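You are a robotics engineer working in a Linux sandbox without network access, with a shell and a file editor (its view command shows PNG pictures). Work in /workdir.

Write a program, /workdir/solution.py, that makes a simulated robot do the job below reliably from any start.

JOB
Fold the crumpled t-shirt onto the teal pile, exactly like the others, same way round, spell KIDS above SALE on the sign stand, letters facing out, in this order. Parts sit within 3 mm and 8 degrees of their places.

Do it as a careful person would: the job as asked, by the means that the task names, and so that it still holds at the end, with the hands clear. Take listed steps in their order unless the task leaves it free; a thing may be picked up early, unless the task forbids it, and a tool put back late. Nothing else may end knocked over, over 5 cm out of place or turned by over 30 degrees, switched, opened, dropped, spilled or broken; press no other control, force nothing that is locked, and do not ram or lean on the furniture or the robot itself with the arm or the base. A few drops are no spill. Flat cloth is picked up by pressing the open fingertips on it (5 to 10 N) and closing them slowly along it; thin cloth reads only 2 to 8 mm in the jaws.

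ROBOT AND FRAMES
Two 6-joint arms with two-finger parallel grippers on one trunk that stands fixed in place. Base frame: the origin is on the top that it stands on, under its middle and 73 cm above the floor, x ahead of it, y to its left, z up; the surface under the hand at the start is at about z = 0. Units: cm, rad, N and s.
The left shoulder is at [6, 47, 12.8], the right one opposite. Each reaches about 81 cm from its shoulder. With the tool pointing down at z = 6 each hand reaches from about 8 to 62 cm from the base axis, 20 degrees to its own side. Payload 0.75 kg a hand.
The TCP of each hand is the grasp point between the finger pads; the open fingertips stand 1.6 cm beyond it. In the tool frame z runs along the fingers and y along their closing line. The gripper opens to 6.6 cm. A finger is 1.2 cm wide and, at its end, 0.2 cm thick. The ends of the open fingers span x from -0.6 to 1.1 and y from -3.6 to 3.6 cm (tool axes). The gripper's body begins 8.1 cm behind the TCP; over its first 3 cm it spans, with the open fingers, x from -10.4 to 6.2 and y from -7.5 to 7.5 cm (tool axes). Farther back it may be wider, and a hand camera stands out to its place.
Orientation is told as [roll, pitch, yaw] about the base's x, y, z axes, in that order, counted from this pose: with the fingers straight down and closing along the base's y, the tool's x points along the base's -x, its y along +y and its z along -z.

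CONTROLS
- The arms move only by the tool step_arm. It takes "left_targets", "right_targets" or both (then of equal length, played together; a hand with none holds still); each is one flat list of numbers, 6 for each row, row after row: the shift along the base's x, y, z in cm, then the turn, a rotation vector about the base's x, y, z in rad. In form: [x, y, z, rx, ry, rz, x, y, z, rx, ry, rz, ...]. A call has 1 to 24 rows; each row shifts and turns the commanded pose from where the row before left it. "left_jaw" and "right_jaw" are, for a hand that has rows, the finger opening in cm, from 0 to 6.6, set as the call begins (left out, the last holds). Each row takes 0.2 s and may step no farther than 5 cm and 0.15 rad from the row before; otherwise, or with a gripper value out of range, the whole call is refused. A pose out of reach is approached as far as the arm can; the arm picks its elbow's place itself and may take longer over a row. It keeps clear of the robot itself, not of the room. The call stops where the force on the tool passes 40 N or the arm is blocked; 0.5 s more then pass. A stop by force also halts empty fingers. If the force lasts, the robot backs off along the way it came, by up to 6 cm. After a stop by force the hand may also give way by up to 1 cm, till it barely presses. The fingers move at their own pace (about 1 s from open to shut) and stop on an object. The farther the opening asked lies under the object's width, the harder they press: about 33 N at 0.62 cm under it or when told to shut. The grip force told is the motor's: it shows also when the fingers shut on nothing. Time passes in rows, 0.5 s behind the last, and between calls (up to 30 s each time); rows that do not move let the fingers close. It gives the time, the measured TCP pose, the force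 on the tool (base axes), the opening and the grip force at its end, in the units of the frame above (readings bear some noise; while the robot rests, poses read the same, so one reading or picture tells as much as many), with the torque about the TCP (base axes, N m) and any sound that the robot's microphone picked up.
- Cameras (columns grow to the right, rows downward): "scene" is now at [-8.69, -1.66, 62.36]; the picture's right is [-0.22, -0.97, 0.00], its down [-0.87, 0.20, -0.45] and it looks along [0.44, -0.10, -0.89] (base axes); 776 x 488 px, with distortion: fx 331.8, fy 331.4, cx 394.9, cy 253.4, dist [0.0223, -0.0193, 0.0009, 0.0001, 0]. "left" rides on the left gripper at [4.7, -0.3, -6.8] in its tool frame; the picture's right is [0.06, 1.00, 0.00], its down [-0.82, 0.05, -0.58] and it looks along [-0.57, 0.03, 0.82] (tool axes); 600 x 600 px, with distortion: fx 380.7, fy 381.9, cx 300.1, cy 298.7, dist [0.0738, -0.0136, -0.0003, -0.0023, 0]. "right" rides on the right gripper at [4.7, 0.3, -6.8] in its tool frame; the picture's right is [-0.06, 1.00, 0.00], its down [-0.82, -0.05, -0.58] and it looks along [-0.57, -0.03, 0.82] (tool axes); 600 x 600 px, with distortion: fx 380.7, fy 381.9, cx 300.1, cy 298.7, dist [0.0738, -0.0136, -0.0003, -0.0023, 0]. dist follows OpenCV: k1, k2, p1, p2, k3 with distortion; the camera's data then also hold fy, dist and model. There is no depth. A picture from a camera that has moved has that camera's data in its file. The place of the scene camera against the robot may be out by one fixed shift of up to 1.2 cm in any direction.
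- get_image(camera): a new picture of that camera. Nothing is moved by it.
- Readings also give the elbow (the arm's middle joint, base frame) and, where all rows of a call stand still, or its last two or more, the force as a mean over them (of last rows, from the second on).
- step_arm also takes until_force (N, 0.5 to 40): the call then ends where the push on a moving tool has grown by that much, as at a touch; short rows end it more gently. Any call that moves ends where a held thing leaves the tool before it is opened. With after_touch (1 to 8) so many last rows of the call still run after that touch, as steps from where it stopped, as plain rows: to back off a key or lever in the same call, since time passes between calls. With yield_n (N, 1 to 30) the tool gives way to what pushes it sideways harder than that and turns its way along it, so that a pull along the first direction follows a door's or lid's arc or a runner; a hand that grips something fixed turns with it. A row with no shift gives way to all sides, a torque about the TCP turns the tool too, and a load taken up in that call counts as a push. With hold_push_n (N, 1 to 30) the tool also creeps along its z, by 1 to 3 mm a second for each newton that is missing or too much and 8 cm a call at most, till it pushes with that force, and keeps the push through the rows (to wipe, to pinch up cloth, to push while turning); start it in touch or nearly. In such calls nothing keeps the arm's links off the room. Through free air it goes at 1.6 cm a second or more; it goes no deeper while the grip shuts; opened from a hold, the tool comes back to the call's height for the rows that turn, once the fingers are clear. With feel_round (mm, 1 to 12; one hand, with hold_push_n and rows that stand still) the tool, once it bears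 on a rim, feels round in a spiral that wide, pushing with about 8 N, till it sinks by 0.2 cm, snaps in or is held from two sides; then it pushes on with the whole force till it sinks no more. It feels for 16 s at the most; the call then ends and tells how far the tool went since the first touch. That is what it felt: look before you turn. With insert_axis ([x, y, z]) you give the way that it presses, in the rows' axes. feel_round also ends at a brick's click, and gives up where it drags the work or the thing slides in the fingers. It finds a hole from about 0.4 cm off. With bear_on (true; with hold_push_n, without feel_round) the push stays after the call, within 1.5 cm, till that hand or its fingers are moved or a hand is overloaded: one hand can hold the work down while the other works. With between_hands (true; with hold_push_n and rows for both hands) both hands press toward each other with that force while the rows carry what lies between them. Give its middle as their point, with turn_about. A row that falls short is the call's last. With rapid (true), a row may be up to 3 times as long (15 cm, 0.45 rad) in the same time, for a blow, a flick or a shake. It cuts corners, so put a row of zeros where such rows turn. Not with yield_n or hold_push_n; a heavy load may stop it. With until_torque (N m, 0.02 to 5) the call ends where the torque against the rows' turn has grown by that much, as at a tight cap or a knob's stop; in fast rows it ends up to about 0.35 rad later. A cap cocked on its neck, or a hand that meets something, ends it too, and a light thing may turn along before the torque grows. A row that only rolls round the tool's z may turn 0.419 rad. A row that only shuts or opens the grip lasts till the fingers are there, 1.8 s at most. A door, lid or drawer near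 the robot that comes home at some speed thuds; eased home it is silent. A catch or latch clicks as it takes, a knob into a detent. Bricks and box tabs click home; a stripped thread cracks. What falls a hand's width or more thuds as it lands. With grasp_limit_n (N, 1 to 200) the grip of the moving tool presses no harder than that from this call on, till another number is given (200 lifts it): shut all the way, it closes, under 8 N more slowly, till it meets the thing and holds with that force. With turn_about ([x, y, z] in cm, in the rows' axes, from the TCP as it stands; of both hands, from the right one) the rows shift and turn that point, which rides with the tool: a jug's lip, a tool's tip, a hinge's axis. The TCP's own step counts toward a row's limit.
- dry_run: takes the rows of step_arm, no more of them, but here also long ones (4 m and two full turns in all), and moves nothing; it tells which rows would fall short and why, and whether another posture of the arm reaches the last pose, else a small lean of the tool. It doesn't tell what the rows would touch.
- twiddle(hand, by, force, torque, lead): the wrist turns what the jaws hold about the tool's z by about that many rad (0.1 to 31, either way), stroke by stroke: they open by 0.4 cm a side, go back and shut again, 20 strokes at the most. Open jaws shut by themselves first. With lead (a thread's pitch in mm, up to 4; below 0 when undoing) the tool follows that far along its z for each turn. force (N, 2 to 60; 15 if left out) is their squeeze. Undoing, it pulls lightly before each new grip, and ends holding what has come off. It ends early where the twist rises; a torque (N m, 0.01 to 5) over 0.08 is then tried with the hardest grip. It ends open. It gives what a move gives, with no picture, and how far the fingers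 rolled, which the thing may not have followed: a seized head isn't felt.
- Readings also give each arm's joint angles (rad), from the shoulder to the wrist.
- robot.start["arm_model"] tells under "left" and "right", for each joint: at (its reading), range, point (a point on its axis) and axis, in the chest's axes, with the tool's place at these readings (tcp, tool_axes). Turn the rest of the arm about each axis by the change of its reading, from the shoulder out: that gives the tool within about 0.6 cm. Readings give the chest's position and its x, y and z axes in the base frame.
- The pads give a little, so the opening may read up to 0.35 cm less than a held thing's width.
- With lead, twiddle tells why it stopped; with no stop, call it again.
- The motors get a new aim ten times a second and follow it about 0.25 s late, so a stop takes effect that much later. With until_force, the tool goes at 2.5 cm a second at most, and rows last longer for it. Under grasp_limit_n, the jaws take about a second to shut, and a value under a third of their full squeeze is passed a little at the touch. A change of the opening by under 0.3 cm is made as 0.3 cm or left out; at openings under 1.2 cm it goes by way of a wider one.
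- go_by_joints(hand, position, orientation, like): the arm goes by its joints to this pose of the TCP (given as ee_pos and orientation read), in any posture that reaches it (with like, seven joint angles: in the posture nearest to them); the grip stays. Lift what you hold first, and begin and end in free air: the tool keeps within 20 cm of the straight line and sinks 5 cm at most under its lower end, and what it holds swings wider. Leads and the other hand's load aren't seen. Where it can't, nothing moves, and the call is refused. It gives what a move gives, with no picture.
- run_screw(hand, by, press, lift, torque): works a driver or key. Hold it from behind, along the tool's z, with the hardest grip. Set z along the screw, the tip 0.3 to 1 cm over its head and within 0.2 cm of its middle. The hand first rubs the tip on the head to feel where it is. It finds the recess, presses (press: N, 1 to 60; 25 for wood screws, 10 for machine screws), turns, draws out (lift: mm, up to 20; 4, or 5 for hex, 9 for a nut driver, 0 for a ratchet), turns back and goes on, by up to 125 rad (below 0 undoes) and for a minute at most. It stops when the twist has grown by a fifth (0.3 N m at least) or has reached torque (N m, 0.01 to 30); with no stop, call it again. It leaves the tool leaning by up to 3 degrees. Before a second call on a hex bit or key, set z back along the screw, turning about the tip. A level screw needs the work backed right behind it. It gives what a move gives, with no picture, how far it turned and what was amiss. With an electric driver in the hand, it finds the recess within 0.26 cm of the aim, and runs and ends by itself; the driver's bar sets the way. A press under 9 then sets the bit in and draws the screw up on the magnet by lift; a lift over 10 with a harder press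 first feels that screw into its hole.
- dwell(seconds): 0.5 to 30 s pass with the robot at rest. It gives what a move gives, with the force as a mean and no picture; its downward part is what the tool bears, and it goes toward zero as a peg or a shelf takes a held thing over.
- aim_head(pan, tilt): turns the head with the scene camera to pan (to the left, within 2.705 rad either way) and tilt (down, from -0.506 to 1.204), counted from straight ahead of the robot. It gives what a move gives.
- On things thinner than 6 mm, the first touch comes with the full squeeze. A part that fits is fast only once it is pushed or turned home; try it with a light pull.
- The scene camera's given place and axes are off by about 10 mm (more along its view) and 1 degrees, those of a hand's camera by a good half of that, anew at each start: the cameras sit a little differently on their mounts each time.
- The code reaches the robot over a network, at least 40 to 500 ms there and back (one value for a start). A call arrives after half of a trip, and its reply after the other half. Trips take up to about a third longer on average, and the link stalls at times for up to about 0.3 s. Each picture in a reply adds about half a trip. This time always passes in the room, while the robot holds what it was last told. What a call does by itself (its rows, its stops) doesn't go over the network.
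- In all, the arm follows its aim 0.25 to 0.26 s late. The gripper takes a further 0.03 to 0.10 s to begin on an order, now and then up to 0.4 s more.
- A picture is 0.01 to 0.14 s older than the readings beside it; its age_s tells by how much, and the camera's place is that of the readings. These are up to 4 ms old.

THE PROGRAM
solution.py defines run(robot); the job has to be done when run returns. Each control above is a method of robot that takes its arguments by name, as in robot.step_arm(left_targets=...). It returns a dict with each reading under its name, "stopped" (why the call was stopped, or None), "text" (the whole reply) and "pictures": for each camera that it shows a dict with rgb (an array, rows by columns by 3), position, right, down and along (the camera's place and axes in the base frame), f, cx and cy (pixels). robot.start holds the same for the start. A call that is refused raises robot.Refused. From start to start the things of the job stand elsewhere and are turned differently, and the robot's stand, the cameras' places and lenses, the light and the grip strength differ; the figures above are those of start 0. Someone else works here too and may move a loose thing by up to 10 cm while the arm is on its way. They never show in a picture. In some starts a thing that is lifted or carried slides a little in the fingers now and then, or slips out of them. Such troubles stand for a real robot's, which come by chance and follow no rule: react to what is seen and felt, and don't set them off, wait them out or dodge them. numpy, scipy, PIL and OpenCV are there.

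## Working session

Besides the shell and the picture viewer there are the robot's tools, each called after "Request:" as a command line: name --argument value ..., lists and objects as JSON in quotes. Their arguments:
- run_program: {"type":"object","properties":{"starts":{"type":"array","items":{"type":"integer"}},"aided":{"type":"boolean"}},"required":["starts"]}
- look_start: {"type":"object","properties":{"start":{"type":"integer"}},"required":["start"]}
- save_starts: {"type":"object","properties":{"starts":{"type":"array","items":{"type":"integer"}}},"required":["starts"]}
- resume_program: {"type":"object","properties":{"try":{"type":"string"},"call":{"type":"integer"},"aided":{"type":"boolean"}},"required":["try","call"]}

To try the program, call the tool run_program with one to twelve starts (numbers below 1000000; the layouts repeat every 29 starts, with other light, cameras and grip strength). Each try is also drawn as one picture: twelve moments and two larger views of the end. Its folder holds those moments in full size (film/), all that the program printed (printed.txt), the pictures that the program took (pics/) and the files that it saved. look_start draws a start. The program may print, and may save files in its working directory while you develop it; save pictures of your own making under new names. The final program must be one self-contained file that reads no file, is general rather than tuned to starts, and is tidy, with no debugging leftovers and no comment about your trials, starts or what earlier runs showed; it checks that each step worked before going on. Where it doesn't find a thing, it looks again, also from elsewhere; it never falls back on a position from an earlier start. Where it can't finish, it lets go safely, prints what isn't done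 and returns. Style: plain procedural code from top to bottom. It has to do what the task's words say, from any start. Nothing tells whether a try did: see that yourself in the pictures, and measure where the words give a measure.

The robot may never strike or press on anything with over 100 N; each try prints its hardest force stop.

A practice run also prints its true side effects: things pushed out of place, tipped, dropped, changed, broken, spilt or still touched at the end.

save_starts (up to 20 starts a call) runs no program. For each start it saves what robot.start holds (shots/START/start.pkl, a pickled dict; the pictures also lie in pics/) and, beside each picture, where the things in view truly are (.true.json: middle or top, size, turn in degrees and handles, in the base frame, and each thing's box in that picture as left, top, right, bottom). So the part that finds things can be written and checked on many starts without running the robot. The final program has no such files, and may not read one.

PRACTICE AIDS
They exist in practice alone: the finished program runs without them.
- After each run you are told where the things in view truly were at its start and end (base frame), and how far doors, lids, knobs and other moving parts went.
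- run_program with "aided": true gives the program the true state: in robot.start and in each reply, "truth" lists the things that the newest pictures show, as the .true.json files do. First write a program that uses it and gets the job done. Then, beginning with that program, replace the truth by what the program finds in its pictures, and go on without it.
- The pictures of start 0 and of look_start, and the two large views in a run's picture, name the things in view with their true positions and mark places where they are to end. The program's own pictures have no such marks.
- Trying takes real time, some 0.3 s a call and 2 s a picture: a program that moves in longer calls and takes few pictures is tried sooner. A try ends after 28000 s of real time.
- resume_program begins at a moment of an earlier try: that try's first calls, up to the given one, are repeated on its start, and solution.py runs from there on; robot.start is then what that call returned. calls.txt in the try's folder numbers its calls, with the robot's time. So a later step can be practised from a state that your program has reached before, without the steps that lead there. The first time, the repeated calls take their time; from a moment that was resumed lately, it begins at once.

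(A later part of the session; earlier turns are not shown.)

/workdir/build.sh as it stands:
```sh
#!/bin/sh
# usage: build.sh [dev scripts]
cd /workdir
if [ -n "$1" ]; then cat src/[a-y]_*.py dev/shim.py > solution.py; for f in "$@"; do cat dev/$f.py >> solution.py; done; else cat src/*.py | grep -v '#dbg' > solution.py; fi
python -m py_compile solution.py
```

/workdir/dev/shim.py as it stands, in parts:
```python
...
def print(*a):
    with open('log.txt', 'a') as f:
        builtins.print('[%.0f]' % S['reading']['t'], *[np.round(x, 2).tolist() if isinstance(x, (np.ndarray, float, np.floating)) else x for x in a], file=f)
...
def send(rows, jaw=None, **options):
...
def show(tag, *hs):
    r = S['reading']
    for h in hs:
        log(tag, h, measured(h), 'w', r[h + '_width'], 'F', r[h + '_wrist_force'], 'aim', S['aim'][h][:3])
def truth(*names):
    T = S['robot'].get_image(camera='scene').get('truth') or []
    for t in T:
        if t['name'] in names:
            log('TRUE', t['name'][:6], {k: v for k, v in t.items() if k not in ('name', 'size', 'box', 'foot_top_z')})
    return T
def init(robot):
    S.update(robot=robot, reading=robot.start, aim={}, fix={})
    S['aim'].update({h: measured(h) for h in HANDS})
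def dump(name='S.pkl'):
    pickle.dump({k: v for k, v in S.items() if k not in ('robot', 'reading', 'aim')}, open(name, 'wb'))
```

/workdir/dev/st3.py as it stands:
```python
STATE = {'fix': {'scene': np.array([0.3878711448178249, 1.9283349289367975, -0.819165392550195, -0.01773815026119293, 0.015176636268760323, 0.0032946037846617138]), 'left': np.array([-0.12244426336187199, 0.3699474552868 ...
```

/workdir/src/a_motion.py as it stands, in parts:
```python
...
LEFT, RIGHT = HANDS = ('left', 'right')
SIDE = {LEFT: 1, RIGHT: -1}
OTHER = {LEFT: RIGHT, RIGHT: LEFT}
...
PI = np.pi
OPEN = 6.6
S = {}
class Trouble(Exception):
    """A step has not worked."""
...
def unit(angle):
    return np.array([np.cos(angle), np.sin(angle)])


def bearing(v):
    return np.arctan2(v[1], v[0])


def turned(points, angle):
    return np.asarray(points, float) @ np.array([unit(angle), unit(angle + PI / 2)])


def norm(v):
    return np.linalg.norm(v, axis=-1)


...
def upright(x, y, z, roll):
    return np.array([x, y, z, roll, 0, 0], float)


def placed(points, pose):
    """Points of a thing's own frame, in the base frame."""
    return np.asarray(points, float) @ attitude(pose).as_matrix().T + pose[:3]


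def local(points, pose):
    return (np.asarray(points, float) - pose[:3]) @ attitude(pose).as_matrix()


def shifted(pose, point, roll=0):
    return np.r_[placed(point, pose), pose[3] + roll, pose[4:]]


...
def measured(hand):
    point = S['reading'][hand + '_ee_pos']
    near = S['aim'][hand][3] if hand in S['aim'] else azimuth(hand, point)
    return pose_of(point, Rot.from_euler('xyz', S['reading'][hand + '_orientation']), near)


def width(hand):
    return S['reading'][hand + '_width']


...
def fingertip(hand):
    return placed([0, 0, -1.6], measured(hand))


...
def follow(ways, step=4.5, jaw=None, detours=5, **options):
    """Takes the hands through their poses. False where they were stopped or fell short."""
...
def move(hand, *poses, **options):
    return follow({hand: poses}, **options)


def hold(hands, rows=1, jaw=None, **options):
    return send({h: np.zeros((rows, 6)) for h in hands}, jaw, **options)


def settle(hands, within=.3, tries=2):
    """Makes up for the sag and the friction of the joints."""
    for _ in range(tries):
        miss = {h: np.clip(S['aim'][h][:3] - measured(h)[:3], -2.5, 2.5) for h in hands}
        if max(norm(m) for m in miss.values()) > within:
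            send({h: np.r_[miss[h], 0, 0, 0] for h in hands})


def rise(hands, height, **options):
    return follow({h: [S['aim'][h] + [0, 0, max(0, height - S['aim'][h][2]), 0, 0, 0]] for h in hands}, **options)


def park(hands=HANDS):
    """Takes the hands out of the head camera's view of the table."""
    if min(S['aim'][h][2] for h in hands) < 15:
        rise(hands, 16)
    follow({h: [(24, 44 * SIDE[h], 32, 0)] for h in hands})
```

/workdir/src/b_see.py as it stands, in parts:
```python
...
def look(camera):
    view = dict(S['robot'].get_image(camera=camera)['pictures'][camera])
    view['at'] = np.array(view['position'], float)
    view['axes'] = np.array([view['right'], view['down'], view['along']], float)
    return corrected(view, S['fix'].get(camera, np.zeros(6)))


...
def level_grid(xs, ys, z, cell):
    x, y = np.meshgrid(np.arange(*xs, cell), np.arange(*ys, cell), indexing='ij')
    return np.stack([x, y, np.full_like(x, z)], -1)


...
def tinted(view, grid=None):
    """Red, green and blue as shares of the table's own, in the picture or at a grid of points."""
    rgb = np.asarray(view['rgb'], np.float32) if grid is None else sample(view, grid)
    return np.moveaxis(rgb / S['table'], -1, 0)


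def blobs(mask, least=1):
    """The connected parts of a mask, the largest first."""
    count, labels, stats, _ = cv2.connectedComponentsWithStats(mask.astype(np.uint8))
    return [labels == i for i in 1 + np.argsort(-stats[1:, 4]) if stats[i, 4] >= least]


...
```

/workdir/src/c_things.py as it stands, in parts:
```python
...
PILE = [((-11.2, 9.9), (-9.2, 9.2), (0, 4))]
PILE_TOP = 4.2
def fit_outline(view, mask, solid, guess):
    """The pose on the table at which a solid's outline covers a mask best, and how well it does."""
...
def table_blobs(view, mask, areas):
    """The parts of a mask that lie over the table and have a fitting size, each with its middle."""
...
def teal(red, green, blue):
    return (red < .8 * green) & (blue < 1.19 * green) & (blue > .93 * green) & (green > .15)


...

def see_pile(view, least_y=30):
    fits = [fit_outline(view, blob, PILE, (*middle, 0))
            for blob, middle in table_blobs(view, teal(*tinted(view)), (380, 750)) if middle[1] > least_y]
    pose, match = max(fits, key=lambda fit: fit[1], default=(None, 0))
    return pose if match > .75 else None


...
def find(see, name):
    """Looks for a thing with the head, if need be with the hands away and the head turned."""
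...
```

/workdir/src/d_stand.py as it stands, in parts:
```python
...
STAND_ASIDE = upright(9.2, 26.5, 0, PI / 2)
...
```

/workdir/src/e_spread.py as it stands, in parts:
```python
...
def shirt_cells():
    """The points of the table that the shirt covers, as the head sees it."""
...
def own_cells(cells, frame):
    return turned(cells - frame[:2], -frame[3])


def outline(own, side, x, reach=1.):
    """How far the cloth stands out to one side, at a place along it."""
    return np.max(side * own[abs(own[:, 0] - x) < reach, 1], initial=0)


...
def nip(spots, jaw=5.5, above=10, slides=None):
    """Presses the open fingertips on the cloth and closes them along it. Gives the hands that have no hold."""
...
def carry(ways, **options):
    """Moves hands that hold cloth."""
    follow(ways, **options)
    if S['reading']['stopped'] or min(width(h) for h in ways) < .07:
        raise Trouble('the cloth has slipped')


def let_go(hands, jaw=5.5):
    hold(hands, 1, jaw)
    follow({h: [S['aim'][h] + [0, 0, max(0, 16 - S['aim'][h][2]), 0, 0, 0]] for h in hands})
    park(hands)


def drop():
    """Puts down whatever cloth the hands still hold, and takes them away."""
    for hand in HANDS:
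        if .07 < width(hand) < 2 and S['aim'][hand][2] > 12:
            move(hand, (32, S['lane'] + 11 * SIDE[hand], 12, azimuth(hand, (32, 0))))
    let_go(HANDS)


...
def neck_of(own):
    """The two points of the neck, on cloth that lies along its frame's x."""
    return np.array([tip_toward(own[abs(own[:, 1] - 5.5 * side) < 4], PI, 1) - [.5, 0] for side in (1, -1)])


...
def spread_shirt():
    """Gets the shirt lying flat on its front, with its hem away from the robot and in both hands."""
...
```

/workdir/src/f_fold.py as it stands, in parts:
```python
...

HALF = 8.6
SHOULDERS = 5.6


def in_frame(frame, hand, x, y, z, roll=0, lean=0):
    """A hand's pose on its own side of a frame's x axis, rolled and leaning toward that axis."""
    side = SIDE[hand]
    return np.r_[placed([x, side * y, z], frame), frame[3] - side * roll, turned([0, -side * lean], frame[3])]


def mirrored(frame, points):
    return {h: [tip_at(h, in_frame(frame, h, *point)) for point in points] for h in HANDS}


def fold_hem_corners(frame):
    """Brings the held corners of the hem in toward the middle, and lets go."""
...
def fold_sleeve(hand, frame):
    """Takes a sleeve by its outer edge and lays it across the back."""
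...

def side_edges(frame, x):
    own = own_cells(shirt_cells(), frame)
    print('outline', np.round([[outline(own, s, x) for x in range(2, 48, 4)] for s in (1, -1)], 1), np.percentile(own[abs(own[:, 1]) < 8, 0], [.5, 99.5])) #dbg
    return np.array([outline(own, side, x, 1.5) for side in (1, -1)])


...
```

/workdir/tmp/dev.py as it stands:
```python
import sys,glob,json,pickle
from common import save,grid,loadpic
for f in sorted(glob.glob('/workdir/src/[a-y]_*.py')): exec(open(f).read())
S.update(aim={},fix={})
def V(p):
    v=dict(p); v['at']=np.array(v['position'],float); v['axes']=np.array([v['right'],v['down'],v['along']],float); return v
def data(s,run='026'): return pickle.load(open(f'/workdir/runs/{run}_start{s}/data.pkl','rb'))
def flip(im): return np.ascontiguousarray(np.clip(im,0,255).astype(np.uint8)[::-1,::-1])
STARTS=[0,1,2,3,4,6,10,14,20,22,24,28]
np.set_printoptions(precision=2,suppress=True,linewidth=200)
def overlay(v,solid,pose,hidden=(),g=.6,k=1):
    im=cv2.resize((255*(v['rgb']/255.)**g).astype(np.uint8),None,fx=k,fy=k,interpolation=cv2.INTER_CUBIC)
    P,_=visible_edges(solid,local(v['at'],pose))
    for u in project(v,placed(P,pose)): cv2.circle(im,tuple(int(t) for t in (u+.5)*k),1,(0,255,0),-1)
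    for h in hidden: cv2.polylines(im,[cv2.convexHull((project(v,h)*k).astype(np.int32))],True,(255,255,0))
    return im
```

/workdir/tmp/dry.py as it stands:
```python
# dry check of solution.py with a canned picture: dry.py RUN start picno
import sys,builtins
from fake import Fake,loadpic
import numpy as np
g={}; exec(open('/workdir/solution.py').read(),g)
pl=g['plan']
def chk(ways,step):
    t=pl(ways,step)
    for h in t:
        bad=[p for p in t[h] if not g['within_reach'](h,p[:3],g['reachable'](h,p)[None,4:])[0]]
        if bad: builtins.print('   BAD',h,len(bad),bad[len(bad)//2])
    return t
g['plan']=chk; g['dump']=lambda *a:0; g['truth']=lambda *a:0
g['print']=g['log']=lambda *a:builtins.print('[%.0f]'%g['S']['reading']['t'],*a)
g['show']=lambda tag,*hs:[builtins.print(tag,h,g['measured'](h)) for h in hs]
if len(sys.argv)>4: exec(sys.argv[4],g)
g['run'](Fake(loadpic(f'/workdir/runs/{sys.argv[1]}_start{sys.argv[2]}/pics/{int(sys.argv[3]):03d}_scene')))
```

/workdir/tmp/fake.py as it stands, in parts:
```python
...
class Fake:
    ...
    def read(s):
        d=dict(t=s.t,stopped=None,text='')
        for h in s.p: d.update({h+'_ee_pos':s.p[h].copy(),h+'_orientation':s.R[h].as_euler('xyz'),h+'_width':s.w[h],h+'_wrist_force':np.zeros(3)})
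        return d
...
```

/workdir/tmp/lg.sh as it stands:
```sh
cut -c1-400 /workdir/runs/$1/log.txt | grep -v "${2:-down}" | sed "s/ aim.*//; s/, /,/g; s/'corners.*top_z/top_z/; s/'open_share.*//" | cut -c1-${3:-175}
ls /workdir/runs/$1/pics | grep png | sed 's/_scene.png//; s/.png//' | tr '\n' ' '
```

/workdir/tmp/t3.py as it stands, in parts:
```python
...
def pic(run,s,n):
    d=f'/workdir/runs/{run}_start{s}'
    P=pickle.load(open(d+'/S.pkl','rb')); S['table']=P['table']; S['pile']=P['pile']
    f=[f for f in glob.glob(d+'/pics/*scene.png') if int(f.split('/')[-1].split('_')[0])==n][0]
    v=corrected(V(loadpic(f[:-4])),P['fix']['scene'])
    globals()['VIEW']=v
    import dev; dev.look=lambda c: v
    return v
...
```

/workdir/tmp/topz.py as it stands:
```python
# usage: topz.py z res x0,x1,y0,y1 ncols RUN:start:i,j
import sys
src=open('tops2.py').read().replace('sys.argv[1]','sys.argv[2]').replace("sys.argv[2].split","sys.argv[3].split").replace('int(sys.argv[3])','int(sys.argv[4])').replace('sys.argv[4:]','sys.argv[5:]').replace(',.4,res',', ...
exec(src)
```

```bash
cd /workdir && cp src/f_fold.py dev/f_fold_old.py && python - <<'EOF'
s=open('src/f_fold.py').read()
head=s[:s.index('def side_edges')]
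head=head.replace("HALF = 8.6\nSHOULDERS = 5.6\n","HALF = 8.45\nSUN = np.array([-3.6, 0, 0])\n")
tail='''def fold_strip(frame, length):
    """Folds both sides onto the back. Gives the frame and the length of the strip."""
    fold_hem_corners(frame)
    for hand in HANDS:
        fold_sleeve(hand, frame)
    cells = shirt_cells()
    own = own_cells(cells, frame)
    hem = placed([length, (outline(own, 1, length - 4) - outline(own, -1, length - 4)) / 2, 0], frame)
    neck = placed([*neck_of(own).mean(0), 0], frame)
    frame, length = upright(*neck, bearing(hem - neck)), norm(hem - neck) - .5
    edges = [outline(own_cells(cells, frame), side, x, 2) for side in (1, -1) for x in np.arange(4, length - 4, 4)]
    print('strip', frame[:4], length, np.round(edges, 1)) #dbg
    if min(edges) < 6.3 or max(edges) > 11.2:
        raise Trouble('the sides are not folded straight')
    return frame, length


def nip_sides(cells, frame, x, roll, least):
    """Takes both side edges with all that lies under them. Gives the frame between the hands and half their distance."""
    edges = {h: outline(own_cells(cells, frame), SIDE[h], x, 1.5) for h in HANDS}
    follow(mirrored(frame, [(x + 4 * np.sign(roll), 14, 13, roll, .3)]))
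    hands = HANDS
    for attempt in range(3):
        nip({h: in_frame(frame, h, x, edges[h] - 1.5, 0, roll, .2) for h in hands}, 5, 8,
            {h: turned([0, -SIDE[h] * min(1.8 + .4 * attempt, 2.5)], frame[3]) for h in hands})
        hands = [h for h in hands if width(h) < least]
        if not hands:
            ys = [local(fingertip(h), frame)[1] for h in HANDS]
            return shifted(frame, [0, np.mean(ys), 0]), (ys[0] - ys[1]) / 2
        hold(hands, 1, 3)
        follow({h: [in_frame(frame, h, x, edges[h] - .5, 8, roll, .2)] for h in hands}, step=2)
    raise Trouble('the folded edges cannot be picked up')


def release_sides(frame, x, half, z):
    send({h: in_frame(upright(0, 0, 0, frame[3]), h, 0, -.4, .5) * [1, 1, 1, 0, 0, 0] for h in HANDS}, 3.2)
    hold(HANDS, 2)
    S['aim'].update({h: measured(h) for h in HANDS})
    follow(mirrored(frame, [(x, half + 3, z + 3.2, 0, .7), (x, 14, z + 10, 0, .6)]), step=2)
    park()


def far_end(cells, frame):
    own = own_cells(cells, frame)
    return np.percentile(own[abs(own[:, 1]) < 6, 0], 99)


def fold_across(frame, length):
    """Turns the collar's half over onto the hem's half, like a page."""
    cells, x = shirt_cells(), 4.2
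    middle, half = nip_sides(cells, frame, x, PI, .2)
    carry(mirrored(middle, [(x + .8, half + .8, 2.8, PI - .4, .5), (x + 3.8, half + 1, 6, PI - 1.1, .75), (x + 9.8, half + 1, 11.5, PI / 2, .75)]), step=2.5)
    drift = np.clip(far_end(shirt_cells(), frame) - far_end(cells, frame), -4, 0)
    print('drift', drift) #dbg
    end = length + drift + 7.2 - x
    # The hands come down narrow, which keeps the sleeves in, and roll last, which lays the collar out.
    page = [(x + 18.5, 1, 17.5, PI / 2), (end - 9, -.5, 16, PI / 2), (end - 4, -1, 12.5, PI / 2), (end - 1.5, .3, 8, 1.4),
            (end - .3, 1.7, 4.5, 1.2), (end, 1.7, 3.8, .5), (end, 1.6, 3.2, -.1)]
    carry(mirrored(frame, [(along, half + wider, z, roll, .75) for along, wider, z, roll in page]), step=2.5)
    settle(HANDS, tries=1)
    show('over', *HANDS) #dbg
    release_sides(frame, end, half + 1.6, 3.2)


def see_print(view, near, z):
    """The pose of a folded shirt, going by the sun and the white wave of its print."""
    grid = level_grid(near[0] + np.array([-13, 9]), near[1] + np.array([-11, 11]), z, .1)
    red, green, blue = tinted(view, grid)
    cloth = teal(red, green, blue)
    if cloth.mean() < .2:
        return None
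    bright = binary_fill_holes(cv2.morphologyEx(np.uint8(cloth), cv2.MORPH_CLOSE, np.ones((15, 15)))) & (green > 1.25 * np.median(green[cloth]))
    for sun in blobs(bright & (blue < .75 * green), 1200):
        middle = grid[sun].mean(0)
        for wave in blobs(bright & (blue > .85 * green) & (red > .7 * green) & (norm(grid - middle) < 8.5), 400):
            return shifted(upright(*middle[:2], 0, -np.polyfit(grid[wave, 1], grid[wave, 0], 1)[0]), -SUN)


def neat_bundle(cells, frame):
    """The frame at the middle of a neat bundle's fold, and how far its print lies to the left."""
    boxes = {turn: np.percentile(turned(cells, -turn), (2, 98), 0) for turn in frame[3] + np.arange(-.3, .3, .01)}
    turn = min(boxes, key=lambda turn: np.prod(np.diff(boxes[turn], axis=0)))
    bundle, size = upright(*turned(boxes[turn].mean(0), turn), 0, turn), np.diff(boxes[turn], axis=0)[0] / .96
    filled, stray = len(cells) / 16 / size.prod(), (abs(own_cells(cells, bundle)) - size / 2).max()
    shown = see_print(look('scene'), bundle, 2)
    print('bundle', bundle[:4], size, filled, stray, shown is not None and local(shown[:3], bundle)[:2], shown is not None and shown[3] - turn) #dbg
    if shown is not None:
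        along, beside, _ = local(placed(SUN, shown), bundle)
        print('sun', size[0] / 2 - along, beside) #dbg
        if 20.8 < size[0] < 26 and 16.8 < size[1] < 21.8 and filled > .86 and stray < 1.8 and abs(beside) < 2 and size[0] / 2 - along > 11:
            return shifted(bundle, [-size[0] / 2, 0, 0]), beside
    raise Trouble('the fold is not neat')


# ---------------------------------------------------------------- laying the shirt on the pile

def push_pile(hand, goal):
    """Slides the pile to the left or the right, with two fingertips at its lowest edge."""
    a, d = S['pile'][:2], goal[:2]
    side, run = np.sign(a[1] - d[1]), norm(d - a) / 3
    b, c = a - side * run * unit(S['pile'][3] / 2 + PI / 2), d + side * run * unit(goal[3] + PI / 2)
    track = [upright(*((1 - t) ** 3 * a + 3 * t * (1 - t) * ((1 - t) * b + t * c) + t ** 3 * d), 0,
                     bearing(side * ((1 - t) ** 2 * (b - a) + 2 * t * (1 - t) * (c - b) + t * t * (d - c))) + PI / 2) for t in np.linspace(0, 1, 9)]

    def beside(pile, y, z):
        return np.r_[placed([0, side * y, z], pile), pile[3] - SIDE[hand] * PI / 2, turned([0, -side * .48], pile[3])]

    rise([hand], 18)
    move(hand, beside(track[0], 14, 18), jaw=OPEN)
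    move(hand, beside(track[0], 13.5, 3.4), step=2.5)
    settle([hand], tries=1)
    hold([hand], 6, hold_push_n=3)
    S['aim'][hand] = measured(hand) - [0, 0, .5, 0, 0, 0]
    z = min(measured(hand)[2], 2.9) + .8
    show('touch', hand) #dbg
    move(hand, beside(track[0], 13, z))
    for _ in range(8):
        ahead = [beside(pile, 10.2, z) for pile in track if side * (S['aim'][hand][1] - beside(pile, 10.2, z)[1]) > .5]
        if not ahead:
            break
        settle([hand], tries=1)
        if not move(hand, *ahead[:4], step=1.8):
            z += .25
            move(hand, S['aim'][hand] + [0, side, .3, 0, 0, 0])
    show('pushed', hand) #dbg
    move(hand, S['aim'][hand] + [0, 3 * side, .4, 0, 0, 0], S['aim'][hand] + [0, 4 * side, 13, 0, 0, 0], step=2.5)
    park([hand])


def fetch_pile(fold):
    """Pushes the pile in front of the bundle's fold."""
    goal = shifted(fold, [-14, 0, 0])
    for _ in range(3):
        push_pile(LEFT, goal)
        S['pile'] = find(lambda view: see_print(view, S['pushed to'], PILE_TOP), 'the pile') if False else None


def lay_on_pile(cells, fold, beside):
    """Takes the bundle by the ends of its fold and draws it up onto the pile, steering by its print."""
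    middle, half = nip_sides(cells, fold, 2.1, 0, .35)
    half += 1.4
    pile = shifted(S['pile'], [0, local(middle[:3], fold)[1], 0])
    carry(mirrored(middle, [(3.1, half, 3.5, -.3, .5), (4.6, half, 8, -.8, .75), (3.6, half, 12.5, -.9, .75)]), step=2)
    carry(mirrored(pile, [(7, half, 13, -.9, .75), (0, half, 13, -.8, .75), (-3, half, 10.5, -.6, .75), (-4.8, half, 7.6, -.25, .75)]), step=2)
    grip = shifted(pile, [-4.8, 0, 0])
    for short, z, roll in ((1.5, 7, -.1), (0, 6.6, 0)):
        shown = see_print(look('scene'), S['pile'], z - .6)
        if shown is None:
            raise Trouble('the print does not show on the pile')
        goal = shifted(S['pile'], [1 + short, beside, 0])
        print('shown', local(shown[:3], goal)[:2], shown[3] - goal[3]) #dbg
        grip = shifted(goal, local(grip[:3], shown), np.clip(grip[3] - shown[3], -.25, .25))
        carry(mirrored(grip, [(0, half, z, roll, .75)]), step=1)
    show('laid', *HANDS) #dbg
    release_sides(grip, 0, half, 6.4)
    shown = see_print(look('scene'), S['pile'], 6)
    print('shown', local(shown[:3], goal)[:2], shown[3] - goal[3]) #dbg
    if shown is None or norm((shown - goal)[:2]) > 2 or abs(shown[3] - goal[3]) > .16:
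        raise Trouble('the shirt does not lie square on the pile')
'''
open('src/f_fold.py','w').write(head+tail)
EOF
cd tmp && cat > t4.py <<'EOF'
from t3 import *
import dev
dev.print=print
G=dev.__dict__
for a in [('039',3,307),('040',3,308),('041',3,308),('045',3,310),('044',3,-1),('042',3,-1)]:
    if a[2]<0: continue
    v=pic(*a)
    try: print(a, dev.neat_bundle(dev.shirt_cells(), upright(15.79,-8.26,0,.1)))
    except Trouble as t: print(a,t)
EOF
python t4.py;  grep -h "TRUE teal" ../runs/0{39,40,41,45}_start3/log.txt | cut -c1-200; python topz.py 1 0.12 28,68,-24,14 4 039:3:307 040:3:308 041:3:308 045:3:310
```

```text
bundle [51.75 -4.88  0.    0.  ] [21.87 20.05] 0.9748897959183674 0.8125000000000036 [-2.18  0.25] 0.2528139343975552
sun 16.606919642857218 -0.655412946428579
('039', 3, 307) (array([40.81, -4.88,  0.  ,  0.  ,  0.  ,  0.  ]), np.float64(-0.655412946428579))
bundle [51.67 -5.47  0.    0.03] [21.93 22.01] 0.9579531097193525 1.7560125793046346 [-1.56  1.09] 0.19609920454267932
sun 16.053590901712816 0.3882544484484323
('040', 3, 308) the fold is not neat
bundle [54.25 -3.25  0.    0.  ] [22.92 20.83] 0.9714763636363635 0.7916666666666661 [-3.82 -0.07] 0.27701178756271794
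sun 18.74014690982782 -1.0496960486322249
('041', 3, 308) (array([42.79, -3.25,  0.  ,  0.  ,  0.  ,  0.  ]), np.float64(-1.0496960486322249))
bundle [50.21 -4.48  0.    0.09] [21.97 20.46] 0.996810072762664 0.7642623043010985 [0.81 0.58] 0.11639372235587636
sun 13.747398844544525 0.15864000830707967
('045', 3, 310) (array([39.27, -5.46,  0.  ,  0.09,  0.  ,  0.  ]), np.float64(0.15864000830707967))
[409] TRUE teal t {'centre': [48.9, -4.8, 1.6], 'corners': [[59.0, 5.3, 0.9], [39.2, 3.9, 1.2], [40.9, -14.5, 1.7], [58.9, -13.9, 3.3]], 'top_z': 4.4, 'own_corners': [[58.3, -1.1, 0.8], [53.8, -4.3, 0
```

View /workdir/tmp/m.png

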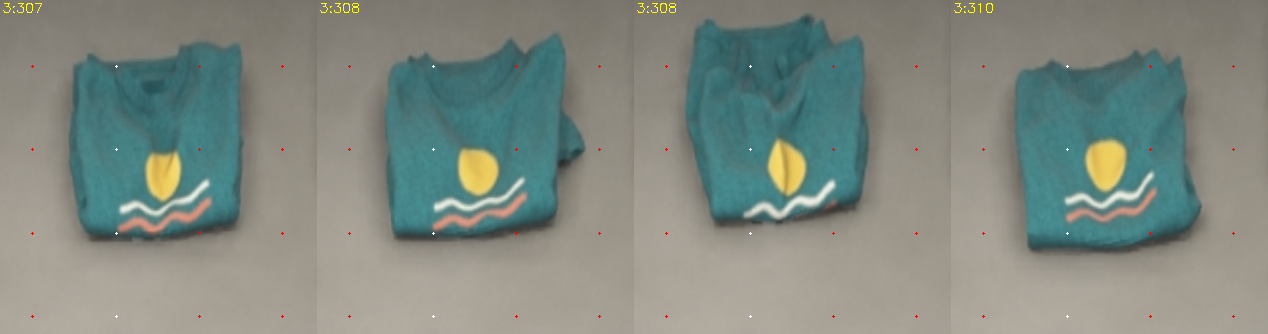

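```bash
cd /workdir && python - <<'EOF'
s=open('src/f_fold.py').read()
s=s.replace("and size[0] / 2 - along > 11:","and 11.5 < size[0] / 2 - along < 17.3:")
s=s.replace("""unit(goal[3] + PI / 2)
    track""","""unit(goal[3] + PI / 2)
    if run > 10:
        b[0] = max(b[0], STAND_ASIDE[0] + 19.3)
    track""").replace("np.linspace(0, 1, 9)]\n\n    def beside","np.linspace(0, 1, 13)]\n    track = [pile for pile in track if hand == LEFT or pile[1] < 24]\n\n    def beside").replace("*ahead[:4]","*ahead[:5]")
a=s.index('def fetch_pile'); b=s.index('def lay_on_pile')
s=s[:a]+'''def fetch_pile(fold):
    """Pushes the pile in front of the bundle's fold."""
    goal = shifted(fold, [-14, 0, 0])
    for _ in range(3):
        push_pile(LEFT, goal)
        shown = see_print(look('scene'), goal, PILE_TOP)
        S['pile'] = find(lambda view: see_pile(view, goal[1] + 3), 'the pile') if shown is None else shown
        print('pile', S['pile'][:4], 'goal', goal[:4]); truth('folded teal t-shirt') #dbg
        if abs(S['pile'][1] - goal[1]) < 3:
            return
    raise Trouble('the pile cannot be fetched')


def return_pile(home):
    """Pushes the pile back to where it stood, the right hand beginning and the left ending."""
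    for _ in range(5):
        if abs(S['pile'][1] - home[1]) < 2.5:
            return
        push_pile(RIGHT if S['pile'][1] < 16 else LEFT, home)
        S['pile'] = find(lambda view: see_pile(view, 5, 6), 'the pile')
        print('pile', S['pile'][:4], 'home', home[:4]); truth('folded teal t-shirt') #dbg
    raise Trouble('the pile cannot be pushed back')


'''+s[b:]+'''

def take_off_pile():
    """Gets a shirt that has gone wrong off the pile and onto the table beyond it."""
    beyond = shifted(S['pile'], [29, 0, 0])
    holders = [h for h in HANDS if .07 < width(h) < 2]
    hand = (holders + [LEFT])[0]
    hold([OTHER[hand]], 1, 4)
    rise(HANDS, 16, step=2)
    park([OTHER[hand]])
    if not holders:
        let_go([hand])
        grid = shifted(S['pile'], [0, 0, 0])[:3] + level_grid((18, 24), (-14, 14), 1, .5)
        if teal(*tinted(look('scene'), grid)).mean() > .3:
            return
        for y in (0, 4, -4):
            if not nip({hand: shifted(S['pile'], [5, y, PILE_TOP + 1.5], -PI / 4)}):
                break
            let_go([hand])
    move(hand, (*S['aim'][hand][:2], 40), (beyond[0] - 12, beyond[1], 42), (*beyond[:2], 8), step=3)
    let_go([hand])


def fold_shirt(home):
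    """Folds the shirt on the table, and brings the pile to it for laying it on."""
    for _ in range(4):
        try:
            frame, length = fold_strip(*spread_shirt())
            truth('teal t-shirt') #dbg
            fold_across(frame, length)
            truth('teal t-shirt') #dbg
            cells = shirt_cells()
            fold, beside = neat_bundle(cells, frame)
        except Trouble as trouble:
            print(trouble)
            drop()
            continue
        fetch_pile(fold)
        try:
            lay_on_pile(cells, fold, beside)
            truth('teal t-shirt', 'folded teal t-shirt') #dbg
            return return_pile(home)
        except Trouble as trouble:
            print(trouble)
            take_off_pile()
            return_pile(home)
    raise Trouble('the shirt is not folded onto the pile')
'''
open('src/f_fold.py','w').write(s)
s=open('src/c_things.py').read()
s=s.replace('''def see_pile(view, least_y=30):
    fits = [fit_outline(view, blob, PILE, (*middle, 0))
            for blob, middle in table_blobs(view, teal(*tinted(view)), (380, 750)) if middle[1] > least_y]''','''def see_pile(view, least_y=30, height=4):
    fits = [fit_outline(view, blob, [(*PILE[0][:2], (0, height))], (*middle, 0))
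            for blob, middle in table_blobs(view, teal(*tinted(view)), (380, 850)) if middle[1] > least_y]''')
open('src/c_things.py','w').write(s)
EOF
cat > dev/p6.py <<'EOF'

def run(robot):
    init(robot); S.update(STATE); dump()
    home = S['pile']
    frame = upright(15.79, -8.26, 0, .1)
    S['pile'] = upright(32.6, 45.9, 0, 0)
    cells = shirt_cells()
    cells = cells[own_cells(cells, frame)[:, 0] > 23.3]
    fold, beside = neat_bundle(cells, frame)
    S['pile'] = see_print(look('scene'), upright(25.7, -5.7, 0, 0), PILE_TOP)
    print('pile', S['pile'])
    try:
        lay_on_pile(cells, fold, beside)
    except Trouble as t:
        print(t)
    truth('teal t-shirt', 'folded teal t-shirt')
    return_pile(home)
    truth('teal t-shirt', 'folded teal t-shirt')
EOF
./build.sh st3 p6; sed -i "s/ s\/'corners.\*top_z\/top_z\/;/ s\/'own_corners.*'neck\/neck\/;/" tmp/lg.sh; cat tmp/lg.sh; cd tmp; python dry.py 046 3 331 2>&1 | tail -20
```

```text
cut -c1-400 /workdir/runs/$1/log.txt | grep -v "${2:-down}" | sed "s/ aim.*//; s/, /,/g; s/'own_corners.*'neck/neck/; s/'open_share.*//" | cut -c1-${3:-175}
ls /workdir/runs/$1/pics | grep png | sed 's/_scene.png//; s/.png//' | tr '\n' ' '
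[0] pile [25.76 -5.72  0.    0.06  0.    0.  ]
down left [40.33  4.12  3.4   0.1   0.02 -0.2 ]
down right [ 42.28 -15.33   3.4    0.1   -0.02   0.2 ]
nip left [40.5   2.33  3.4   0.1   0.02 -0.2 ]
nip right [ 42.1  -13.54   3.4    0.1   -0.02   0.2 ]
[15] shown [-3.65  0.09] -0.0011898648048004612
[17] shown [-1.94  0.04] 0.0005697427785470166
laid left [25.93  4.08  8.27  0.06  0.05 -0.75]
laid right [ 27.23 -16.17   8.27   0.06  -0.05   0.75]
[24] shown [-1.94  0.04] 0.0005697427785470166
touch right [ 23.66 -19.06   3.4    1.41   0.07   0.47]
pushed right [28.72 10.04  3.7   1.4   0.08  0.47]
Traceback (most recent call last):
  File "/workdir/tmp/dry.py", line 17, in <module>
    g['run'](Fake(loadpic(f'/workdir/runs/{sys.argv[1]}_start{sys.argv[2]}/pics/{int(sys.argv[3]):03d}_scene')))
    ~~~~~~~~^^^^^^^^^^^^^^^^^^^^^^^^^^^^^^^^^^^^^^^^^^^^^^^^^^^^^^^^^^^^^^^^^^^^^^^^^^^^^^^^^^^^^^^^^^^^^^^^^^^^
  File "<string>", line 1168, in run
  File "<string>", line 1042, in return_pile
  File "<string>", line 505, in find
Trouble: cannot find the pile
```

Request:
resume_program --try "046_start3" --call 286

```text
start 3: the program crashed; ended at 499 s after 45 calls; force stops 0; side effects: sale tee pile was pushed out of place; sale tee pile was pushed out of place; picture: runs/050_start3/film.png
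truly, at the start (base frame, cm): teal t-shirt middle [32.8, -4.9, 3.0], its own corners (two of the hem, then the upper outer ends) [[32.0, 2.2, 0.2], [32.6, -3.3, 0.1], [22.6, -8.5, 0.1], [40.3, 1.1, 0.1]], the middle of its top edge [30.1, -13.6, 0.4], 20% lying open; sign stand middle [36.2, 25.8, 2.7], turned -87.0 degrees; letter block middle [39.9, -35.4, 2.0], turned -87.0 degrees; letter block middle [33.1, -40.6, 2.0], turned -87.0 degrees; letter block middle [39.9, -45.8, 2.0], turned -99.0 degrees; letter block middle [33.1, -30.2, 2.0], turned -83.0 degrees; letter block middle [27.8, -43.1, 1.5], turned -61.0 degrees; letter block middle [39.9, -40.6, 2.0], turned -83.0 degrees; letter block middle [33.1, -35.4, 2.0], turned -99.0 degrees; letter block middle [39.9, -30.2, 2.0], turned -99.0 degrees; folded teal t-shirt middle [31.9, 46.6, 3.1], turned -88.0 degrees; folded teal t-shirt middle [32.3, 46.3, 1.0], turned -89.0 degrees; letter tray middle [36.5, -38.0, 0.6], turned -90.0 degrees; sorting tub middle [56.5, 42.0, 3.0], turned -90.0 degrees; orange shorts middle [56.7, -42.9, 3.6], its own corners (two of the hem, then the upper outer ends) [[61.5, -46.9, 0.5], [59.5, -35.9, 0.5], [61.8, -34.2, 3.0], [65.8, -47.2, 0.9]], the middle of its top edge [57.5, -34.4, 4.9], 19% lying open; sorting tub middle [56.5, -42.0, 3.0], turned -90.0 degrees
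truly, at the end (base frame, cm): teal t-shirt middle [30.1, 21.8, 4.2], its own corners (two of the hem, then the upper outer ends) [[36.6, 20.9, 3.9], [31.6, 19.6, 4.1], [34.5, 15.3, 5.9], [32.7, 27.4, 3.4]], the middle of its top edge [41.9, 20.2, 3.2], 32% lying open; sign stand middle [10.8, 27.9, 2.7], turned -90.0 degrees; letter block middle [39.9, -35.4, 2.0], turned -87.0 degrees; letter block middle [33.1, -40.6, 2.0], turned -87.0 degrees; letter block middle [39.9, -45.8, 2.0], turned -99.0 degrees; letter block middle [33.1, -30.2, 2.0], turned -83.0 degrees; letter block middle [27.8, -43.1, 1.5], turned -61.0 degrees; letter block middle [39.9, -40.6, 2.0], turned -83.0 degrees; letter block middle [33.1, -35.4, 2.0], turned -99.0 degrees; letter block middle [39.9, -30.2, 2.0], turned -99.0 degrees; letter tray middle [36.5, -38.0, 0.6], turned -90.0 degrees; folded teal t-shirt middle [30.6, 19.8, 2.2], turned -100.0 degrees; orange shorts middle [56.7, -42.9, 3.6], its own corners (two of the hem, then the upper outer ends) [[61.5, -46.9, 0.5], [59.5, -35.9, 0.5], [61.8, -34.2, 3.0], [65.8, -47.2, 0.9]], the middle of its top edge [57.5, -34.4, 4.9], 19% lying open; sorting tub middle [56.5, 42.0, 3.0], turned -90.0 degrees; sorting tub middle [56.5, -42.0, 3.0], turned -90.0 degrees
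Traceback (most recent call last):
  File "solution.py", line 1168, in run
    return_pile(home)
    ~~~~~~~~~~~^^^^^^
  File "solution.py", line 1042, in return_pile
    S['pile'] = find(lambda view: see_pile(view, 5, 6), 'the pile')
                ~~~~^^^^^^^^^^^^^^^^^^^^^^^^^^^^^^^^^^^^^^^^^^^^^^^
  File "solution.py", line 505, in find
    raise Trouble('cannot find ' + name)
<run_path>.Trouble: cannot find the pile
```

```bash
cd /workdir/tmp && sh lg.sh 050_start3; python tops2.py 0.12 10,66,-26,40 3 050:3:1:
```

```text
[441] bundle [50.13,-4.49,0.0,0.09] [22.12,20.45] 1.0 0.77 [0.9,0.58] 0.12
[441] sun 13.74 0.16
[441] pile [25.76,-5.73,0.0,0.06,0.0,0.0]
[451] nip left [40.71,2.3,2.97,0.1,0.04,-0.19] w 0.53 F [-3.8,4.6,6.1]
[451] nip right [42.02,-13.54,2.44,0.08,-0.01,0.2] w 0.76 F [-3.5,-4.7,6.8]
[458] shown [1.33,1.15] 0.18
[459] shown [1.37,0.76] 0.04
[460] laid left [19.68,3.58,7.82,-0.14,-0.11,-0.73] w 0.48 F [-1.0,1.5,2.8]
[460] laid right [16.42,-16.12,8.04,-0.16,0.07,0.73] w 0.62 F [2.4,4.4,-0.5]
[467] shown [0.1,0.03] -0.03
[476] touch right [23.69,-18.93,2.98,1.43,0.05,0.47] w 6.61 F [0.9,-1.5,3.1]
[484] pushed right [29.11,10.28,3.84,1.41,0.08,0.47] w 6.61 F [-2.4,-6.4,2.7]
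334 335 336 337 346 348 354 355 368 370 373 377 
```

View /workdir/tmp/m.png

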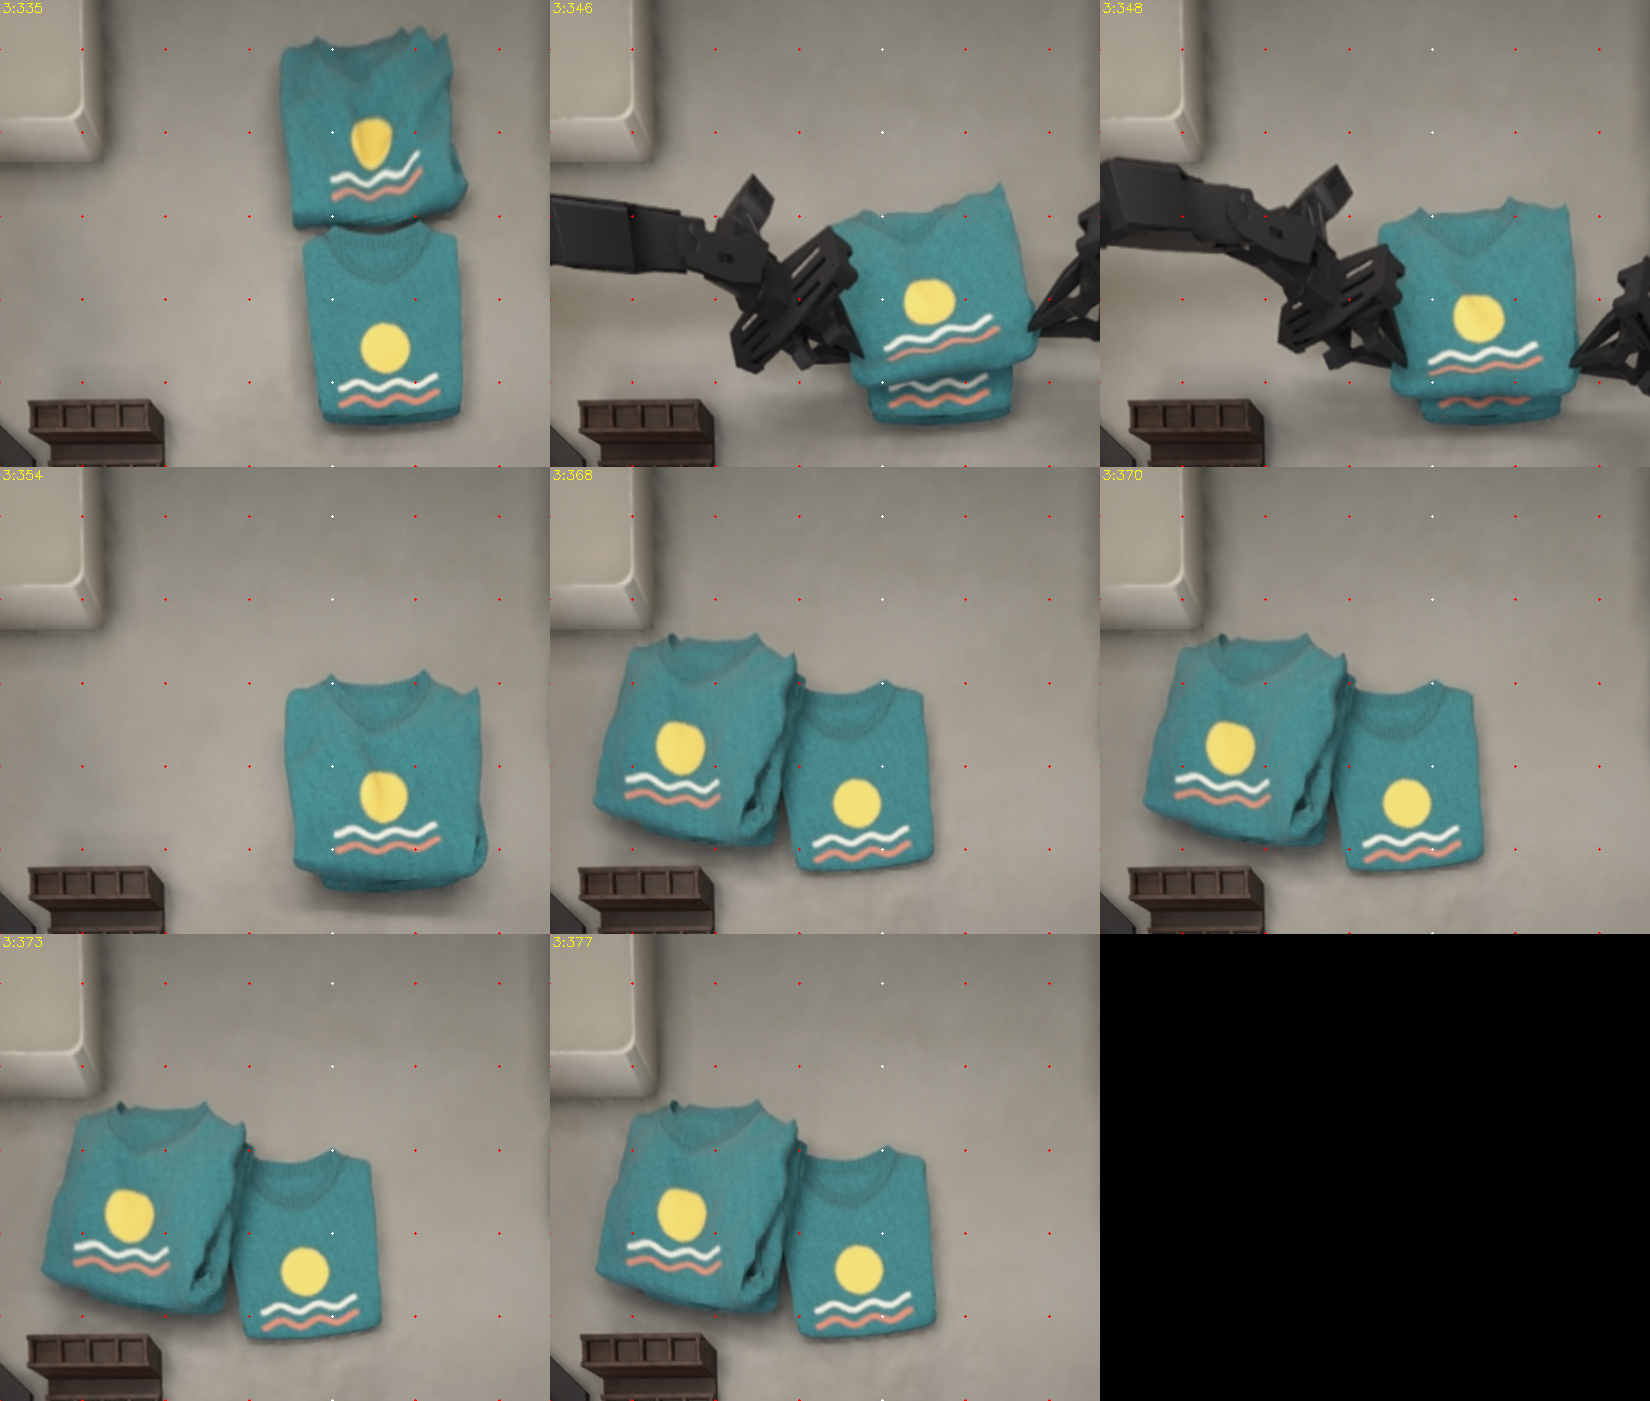

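```bash
cd /workdir; grep -h -E "^\[[0-9]+\] (down|nip) right" runs/029_start{3,5,7,10,12}/log.txt runs/045_start3/log.txt runs/050_start3/log.txt | sed 's/ aim.*//' | awk '{print $2,$4,$5,$6,$7,$8,$9,$13,$14,$15}' | paste - - | head -40 | cut -c1-170; cat runs/050_start3/calls.txt | tail -22 | cut -c1-200
```

```text
nip [38.9, 2.12, 2.02, 0.98, 0.05, 0.1] [-1.2, -1.7, 7.0]	nip [43.53, 2.47, 2.07, 0.92, 0.18, 0.23] [-4.6, -4.0, 6.8]
nip [55.42, -12.7, 1.71, 0.6, 0.16, 0.11] [-12.0, -8.5, 9.2]	nip [53.23, -11.89, 1.99, 1.24, 0.03, 0.15] [0.6, 0.6, 4.6]
nip [49.01, -16.28, 2.02, 0.07, 0.01, -0.01] [0.6, 0.2, 6.9]	nip [26.64, -20.73, 2.04, 0.07, -0.0, -0.01] [-1.7, -3.2, 5.8]
nip [53.74, -17.12, 1.83, 0.07, -0.0, 0.01] [-4.0, -3.4, 6.7]	nip [20.27, -14.35, 2.18, 3.22, -0.03, 0.19] [-1.6, -3.9, 3.3]
nip [44.9, -8.97, 2.35, 0.08, -0.03, 0.2] [-5.3, -5.2, 5.6]	nip [29.61, 11.89, 1.28, 1.19, 0.1, 0.29] [-1.9, -4.4, 5.9]
nip [31.49, 12.35, 1.25, 1.77, -0.11, 0.48] [-3.5, -7.2, 2.9]	nip [30.97, 14.47, 1.85, 0.57, 0.55, 0.35] [-3.1, -6.8, 5.0]
nip [45.48, -13.04, 1.69, 0.71, -0.0, 0.0] [2.9, 1.9, 5.0]	nip [46.06, -12.24, 1.79, 0.07, -0.0, 0.0] [0.3, 2.4, 5.5]
nip [48.11, -12.38, 1.93, 1.6, -0.0, -0.0] [1.6, 1.4, 5.6]	nip [56.15, -11.33, 1.91, 0.04, 0.25, 0.01] [-4.5, -1.9, 5.4]
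nip [27.91, 10.05, 1.89, 1.2, 0.07, 0.2] [-2.6, -7.1, 5.8]	nip [47.7, -9.56, 1.75, 0.73, 0.0, -0.0] [-0.9, -0.6, 6.8]
nip [47.93, -9.85, 1.82, 1.33, -0.0, 0.0] [-0.1, -1.5, 8.6]	nip [51.43, -15.6, 1.86, -0.06, -0.0, -0.01] [-2.2, -1.2, 5.2]
nip [49.78, -10.96, 1.91, 1.6, -0.02, -0.0] [0.0, -0.8, 6.1]	nip [56.39, -14.79, 2.1, -0.09, 0.15, -0.02] [5.7, 5.1, 5.7]
nip [46.47, 1.53, 2.15, 0.87, 0.22, 0.26] [-4.1, -4.4, 5.8]	nip [44.0, -20.92, 1.94, 0.61, 0.01, 0.01] [-2.4, -0.8, 6.2]
nip [26.32, 9.53, 1.61, 1.22, 0.05, 0.16] [-3.1, -6.4, 5.8]	nip [46.71, -9.95, 1.88, 0.74, -0.01, -0.0] [2.0, 2.3, 5.1]
nip [44.54, -17.04, 2.03, 0.66, 0.0, 0.0] [-0.2, -1.1, 6.6]	nip [47.98, -15.17, 1.94, 1.6, -0.0, -0.0] [0.5, -0.3, 6.0]
nip [56.23, -11.88, 2.16, -0.06, 0.25, -0.02] [-1.7, -0.5, 6.1]	nip [40.75, -0.97, 1.78, 0.92, 0.02, 0.04] [-1.8, -4.0, 6.3]
nip [27.8, 8.03, 2.32, 1.19, 0.03, 0.11] [2.9, 6.9, 7.4]	nip [46.27, -11.93, 2.19, 0.71, -0.0, 0.0] [-0.8, 0.0, 4.3]
nip [46.25, -14.04, 2.06, 0.06, 0.0, -0.0] [0.7, 0.4, 5.5]	nip [49.84, -13.29, 2.15, 1.53, -0.0, -0.0] [0.0, -0.3, 6.3]
nip [58.22, -14.15, 2.21, 0.04, 0.3, 0.01] [-2.8, -2.0, 6.6]	nip [43.44, 2.35, 2.45, 0.91, 0.15, 0.2] [-2.8, -2.9, 6.8]
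nip [41.0, -8.64, 2.08, 0.83, -0.0, -0.0] [2.0, 4.2, 5.6]	nip [52.3, -8.42, 2.33, 0.68, 0.16, 0.13] [-0.9, 0.2, 6.3]
down [20.64, -17.06, 2.1, 3.25, -0.05, 0.18] [-1.8, -1.9, 3.2]	nip [20.52, -15.3, 1.92, 3.25, -0.05, 0.19] [-1.2, -4.6, 7.3]
down [42.17, -15.17, 2.25, 0.09, -0.01, 0.2] [1.1, 0.0, 3.8]	nip [42.02, -13.54, 2.44, 0.08, -0.01, 0.2] [-3.5, -4.7, 6.8]
310 473.7 s step_arm
311 474.5 s step_arm
312 476.4 s step_arm
313 477.2 s step_arm
314 478.0 s step_arm
315 481.4 s step_arm
316 482.2 s step_arm
317 484.1 s step_arm
318 486.3 s step_arm
319 489.6 s step_arm
320 489.7 s get_image
321 490.7 s step_arm
322 490.8 s get_image
323 491.7 s step_arm
324 493.0 s aim_head
325 493.1 s get_image
326 494.5 s aim_head
327 495.3 s step_arm
328 496.6 s aim_head
329 496.7 s get_image
330 498.1 s aim_head
331 498.9 s step_arm
```

```bash
cd /workdir && python - <<'EOF'
s=open('src/f_fold.py').read()
s=s.replace("""13.5, 3.4), step=2.5)
    settle([hand], tries=1)
    hold([hand], 6, hold_push_n=3)""","""13.5, 3.2), step=2.5)
    settle([hand], tries=1)
    hold([hand], 10, hold_push_n=7)""").replace("z = min(measured(hand)[2], 2.9) + .8","z = min(measured(hand)[2], 2.7) + .55")
s=s.replace("        settle([hand], tries=1)\n        if not move(hand, *ahead","        settle([hand], .2, 1)\n        show('leg', hand) #dbg\n        if not move(hand, *ahead")
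open('src/f_fold.py','w').write(s)
EOF
cat > dev/p7.py <<'EOF'

def run(robot):
    init(robot); S.update(STATE); dump()
    home = S['pile']
    S['pile'] = upright(25.76, -5.73, 0, .06)
    truth('teal t-shirt', 'folded teal t-shirt')
    try:
        return_pile(home)
    except Trouble as t:
        print(t)
    truth('teal t-shirt', 'folded teal t-shirt')
EOF
./build.sh st3 p7; grep -n "46[5-9]\." runs/050_start3/calls.txt
```

```text
305:305 467.4 s step_arm
306:306 467.5 s get_image
307:307 467.7 s get_image
308:308 468.6 s step_arm
```

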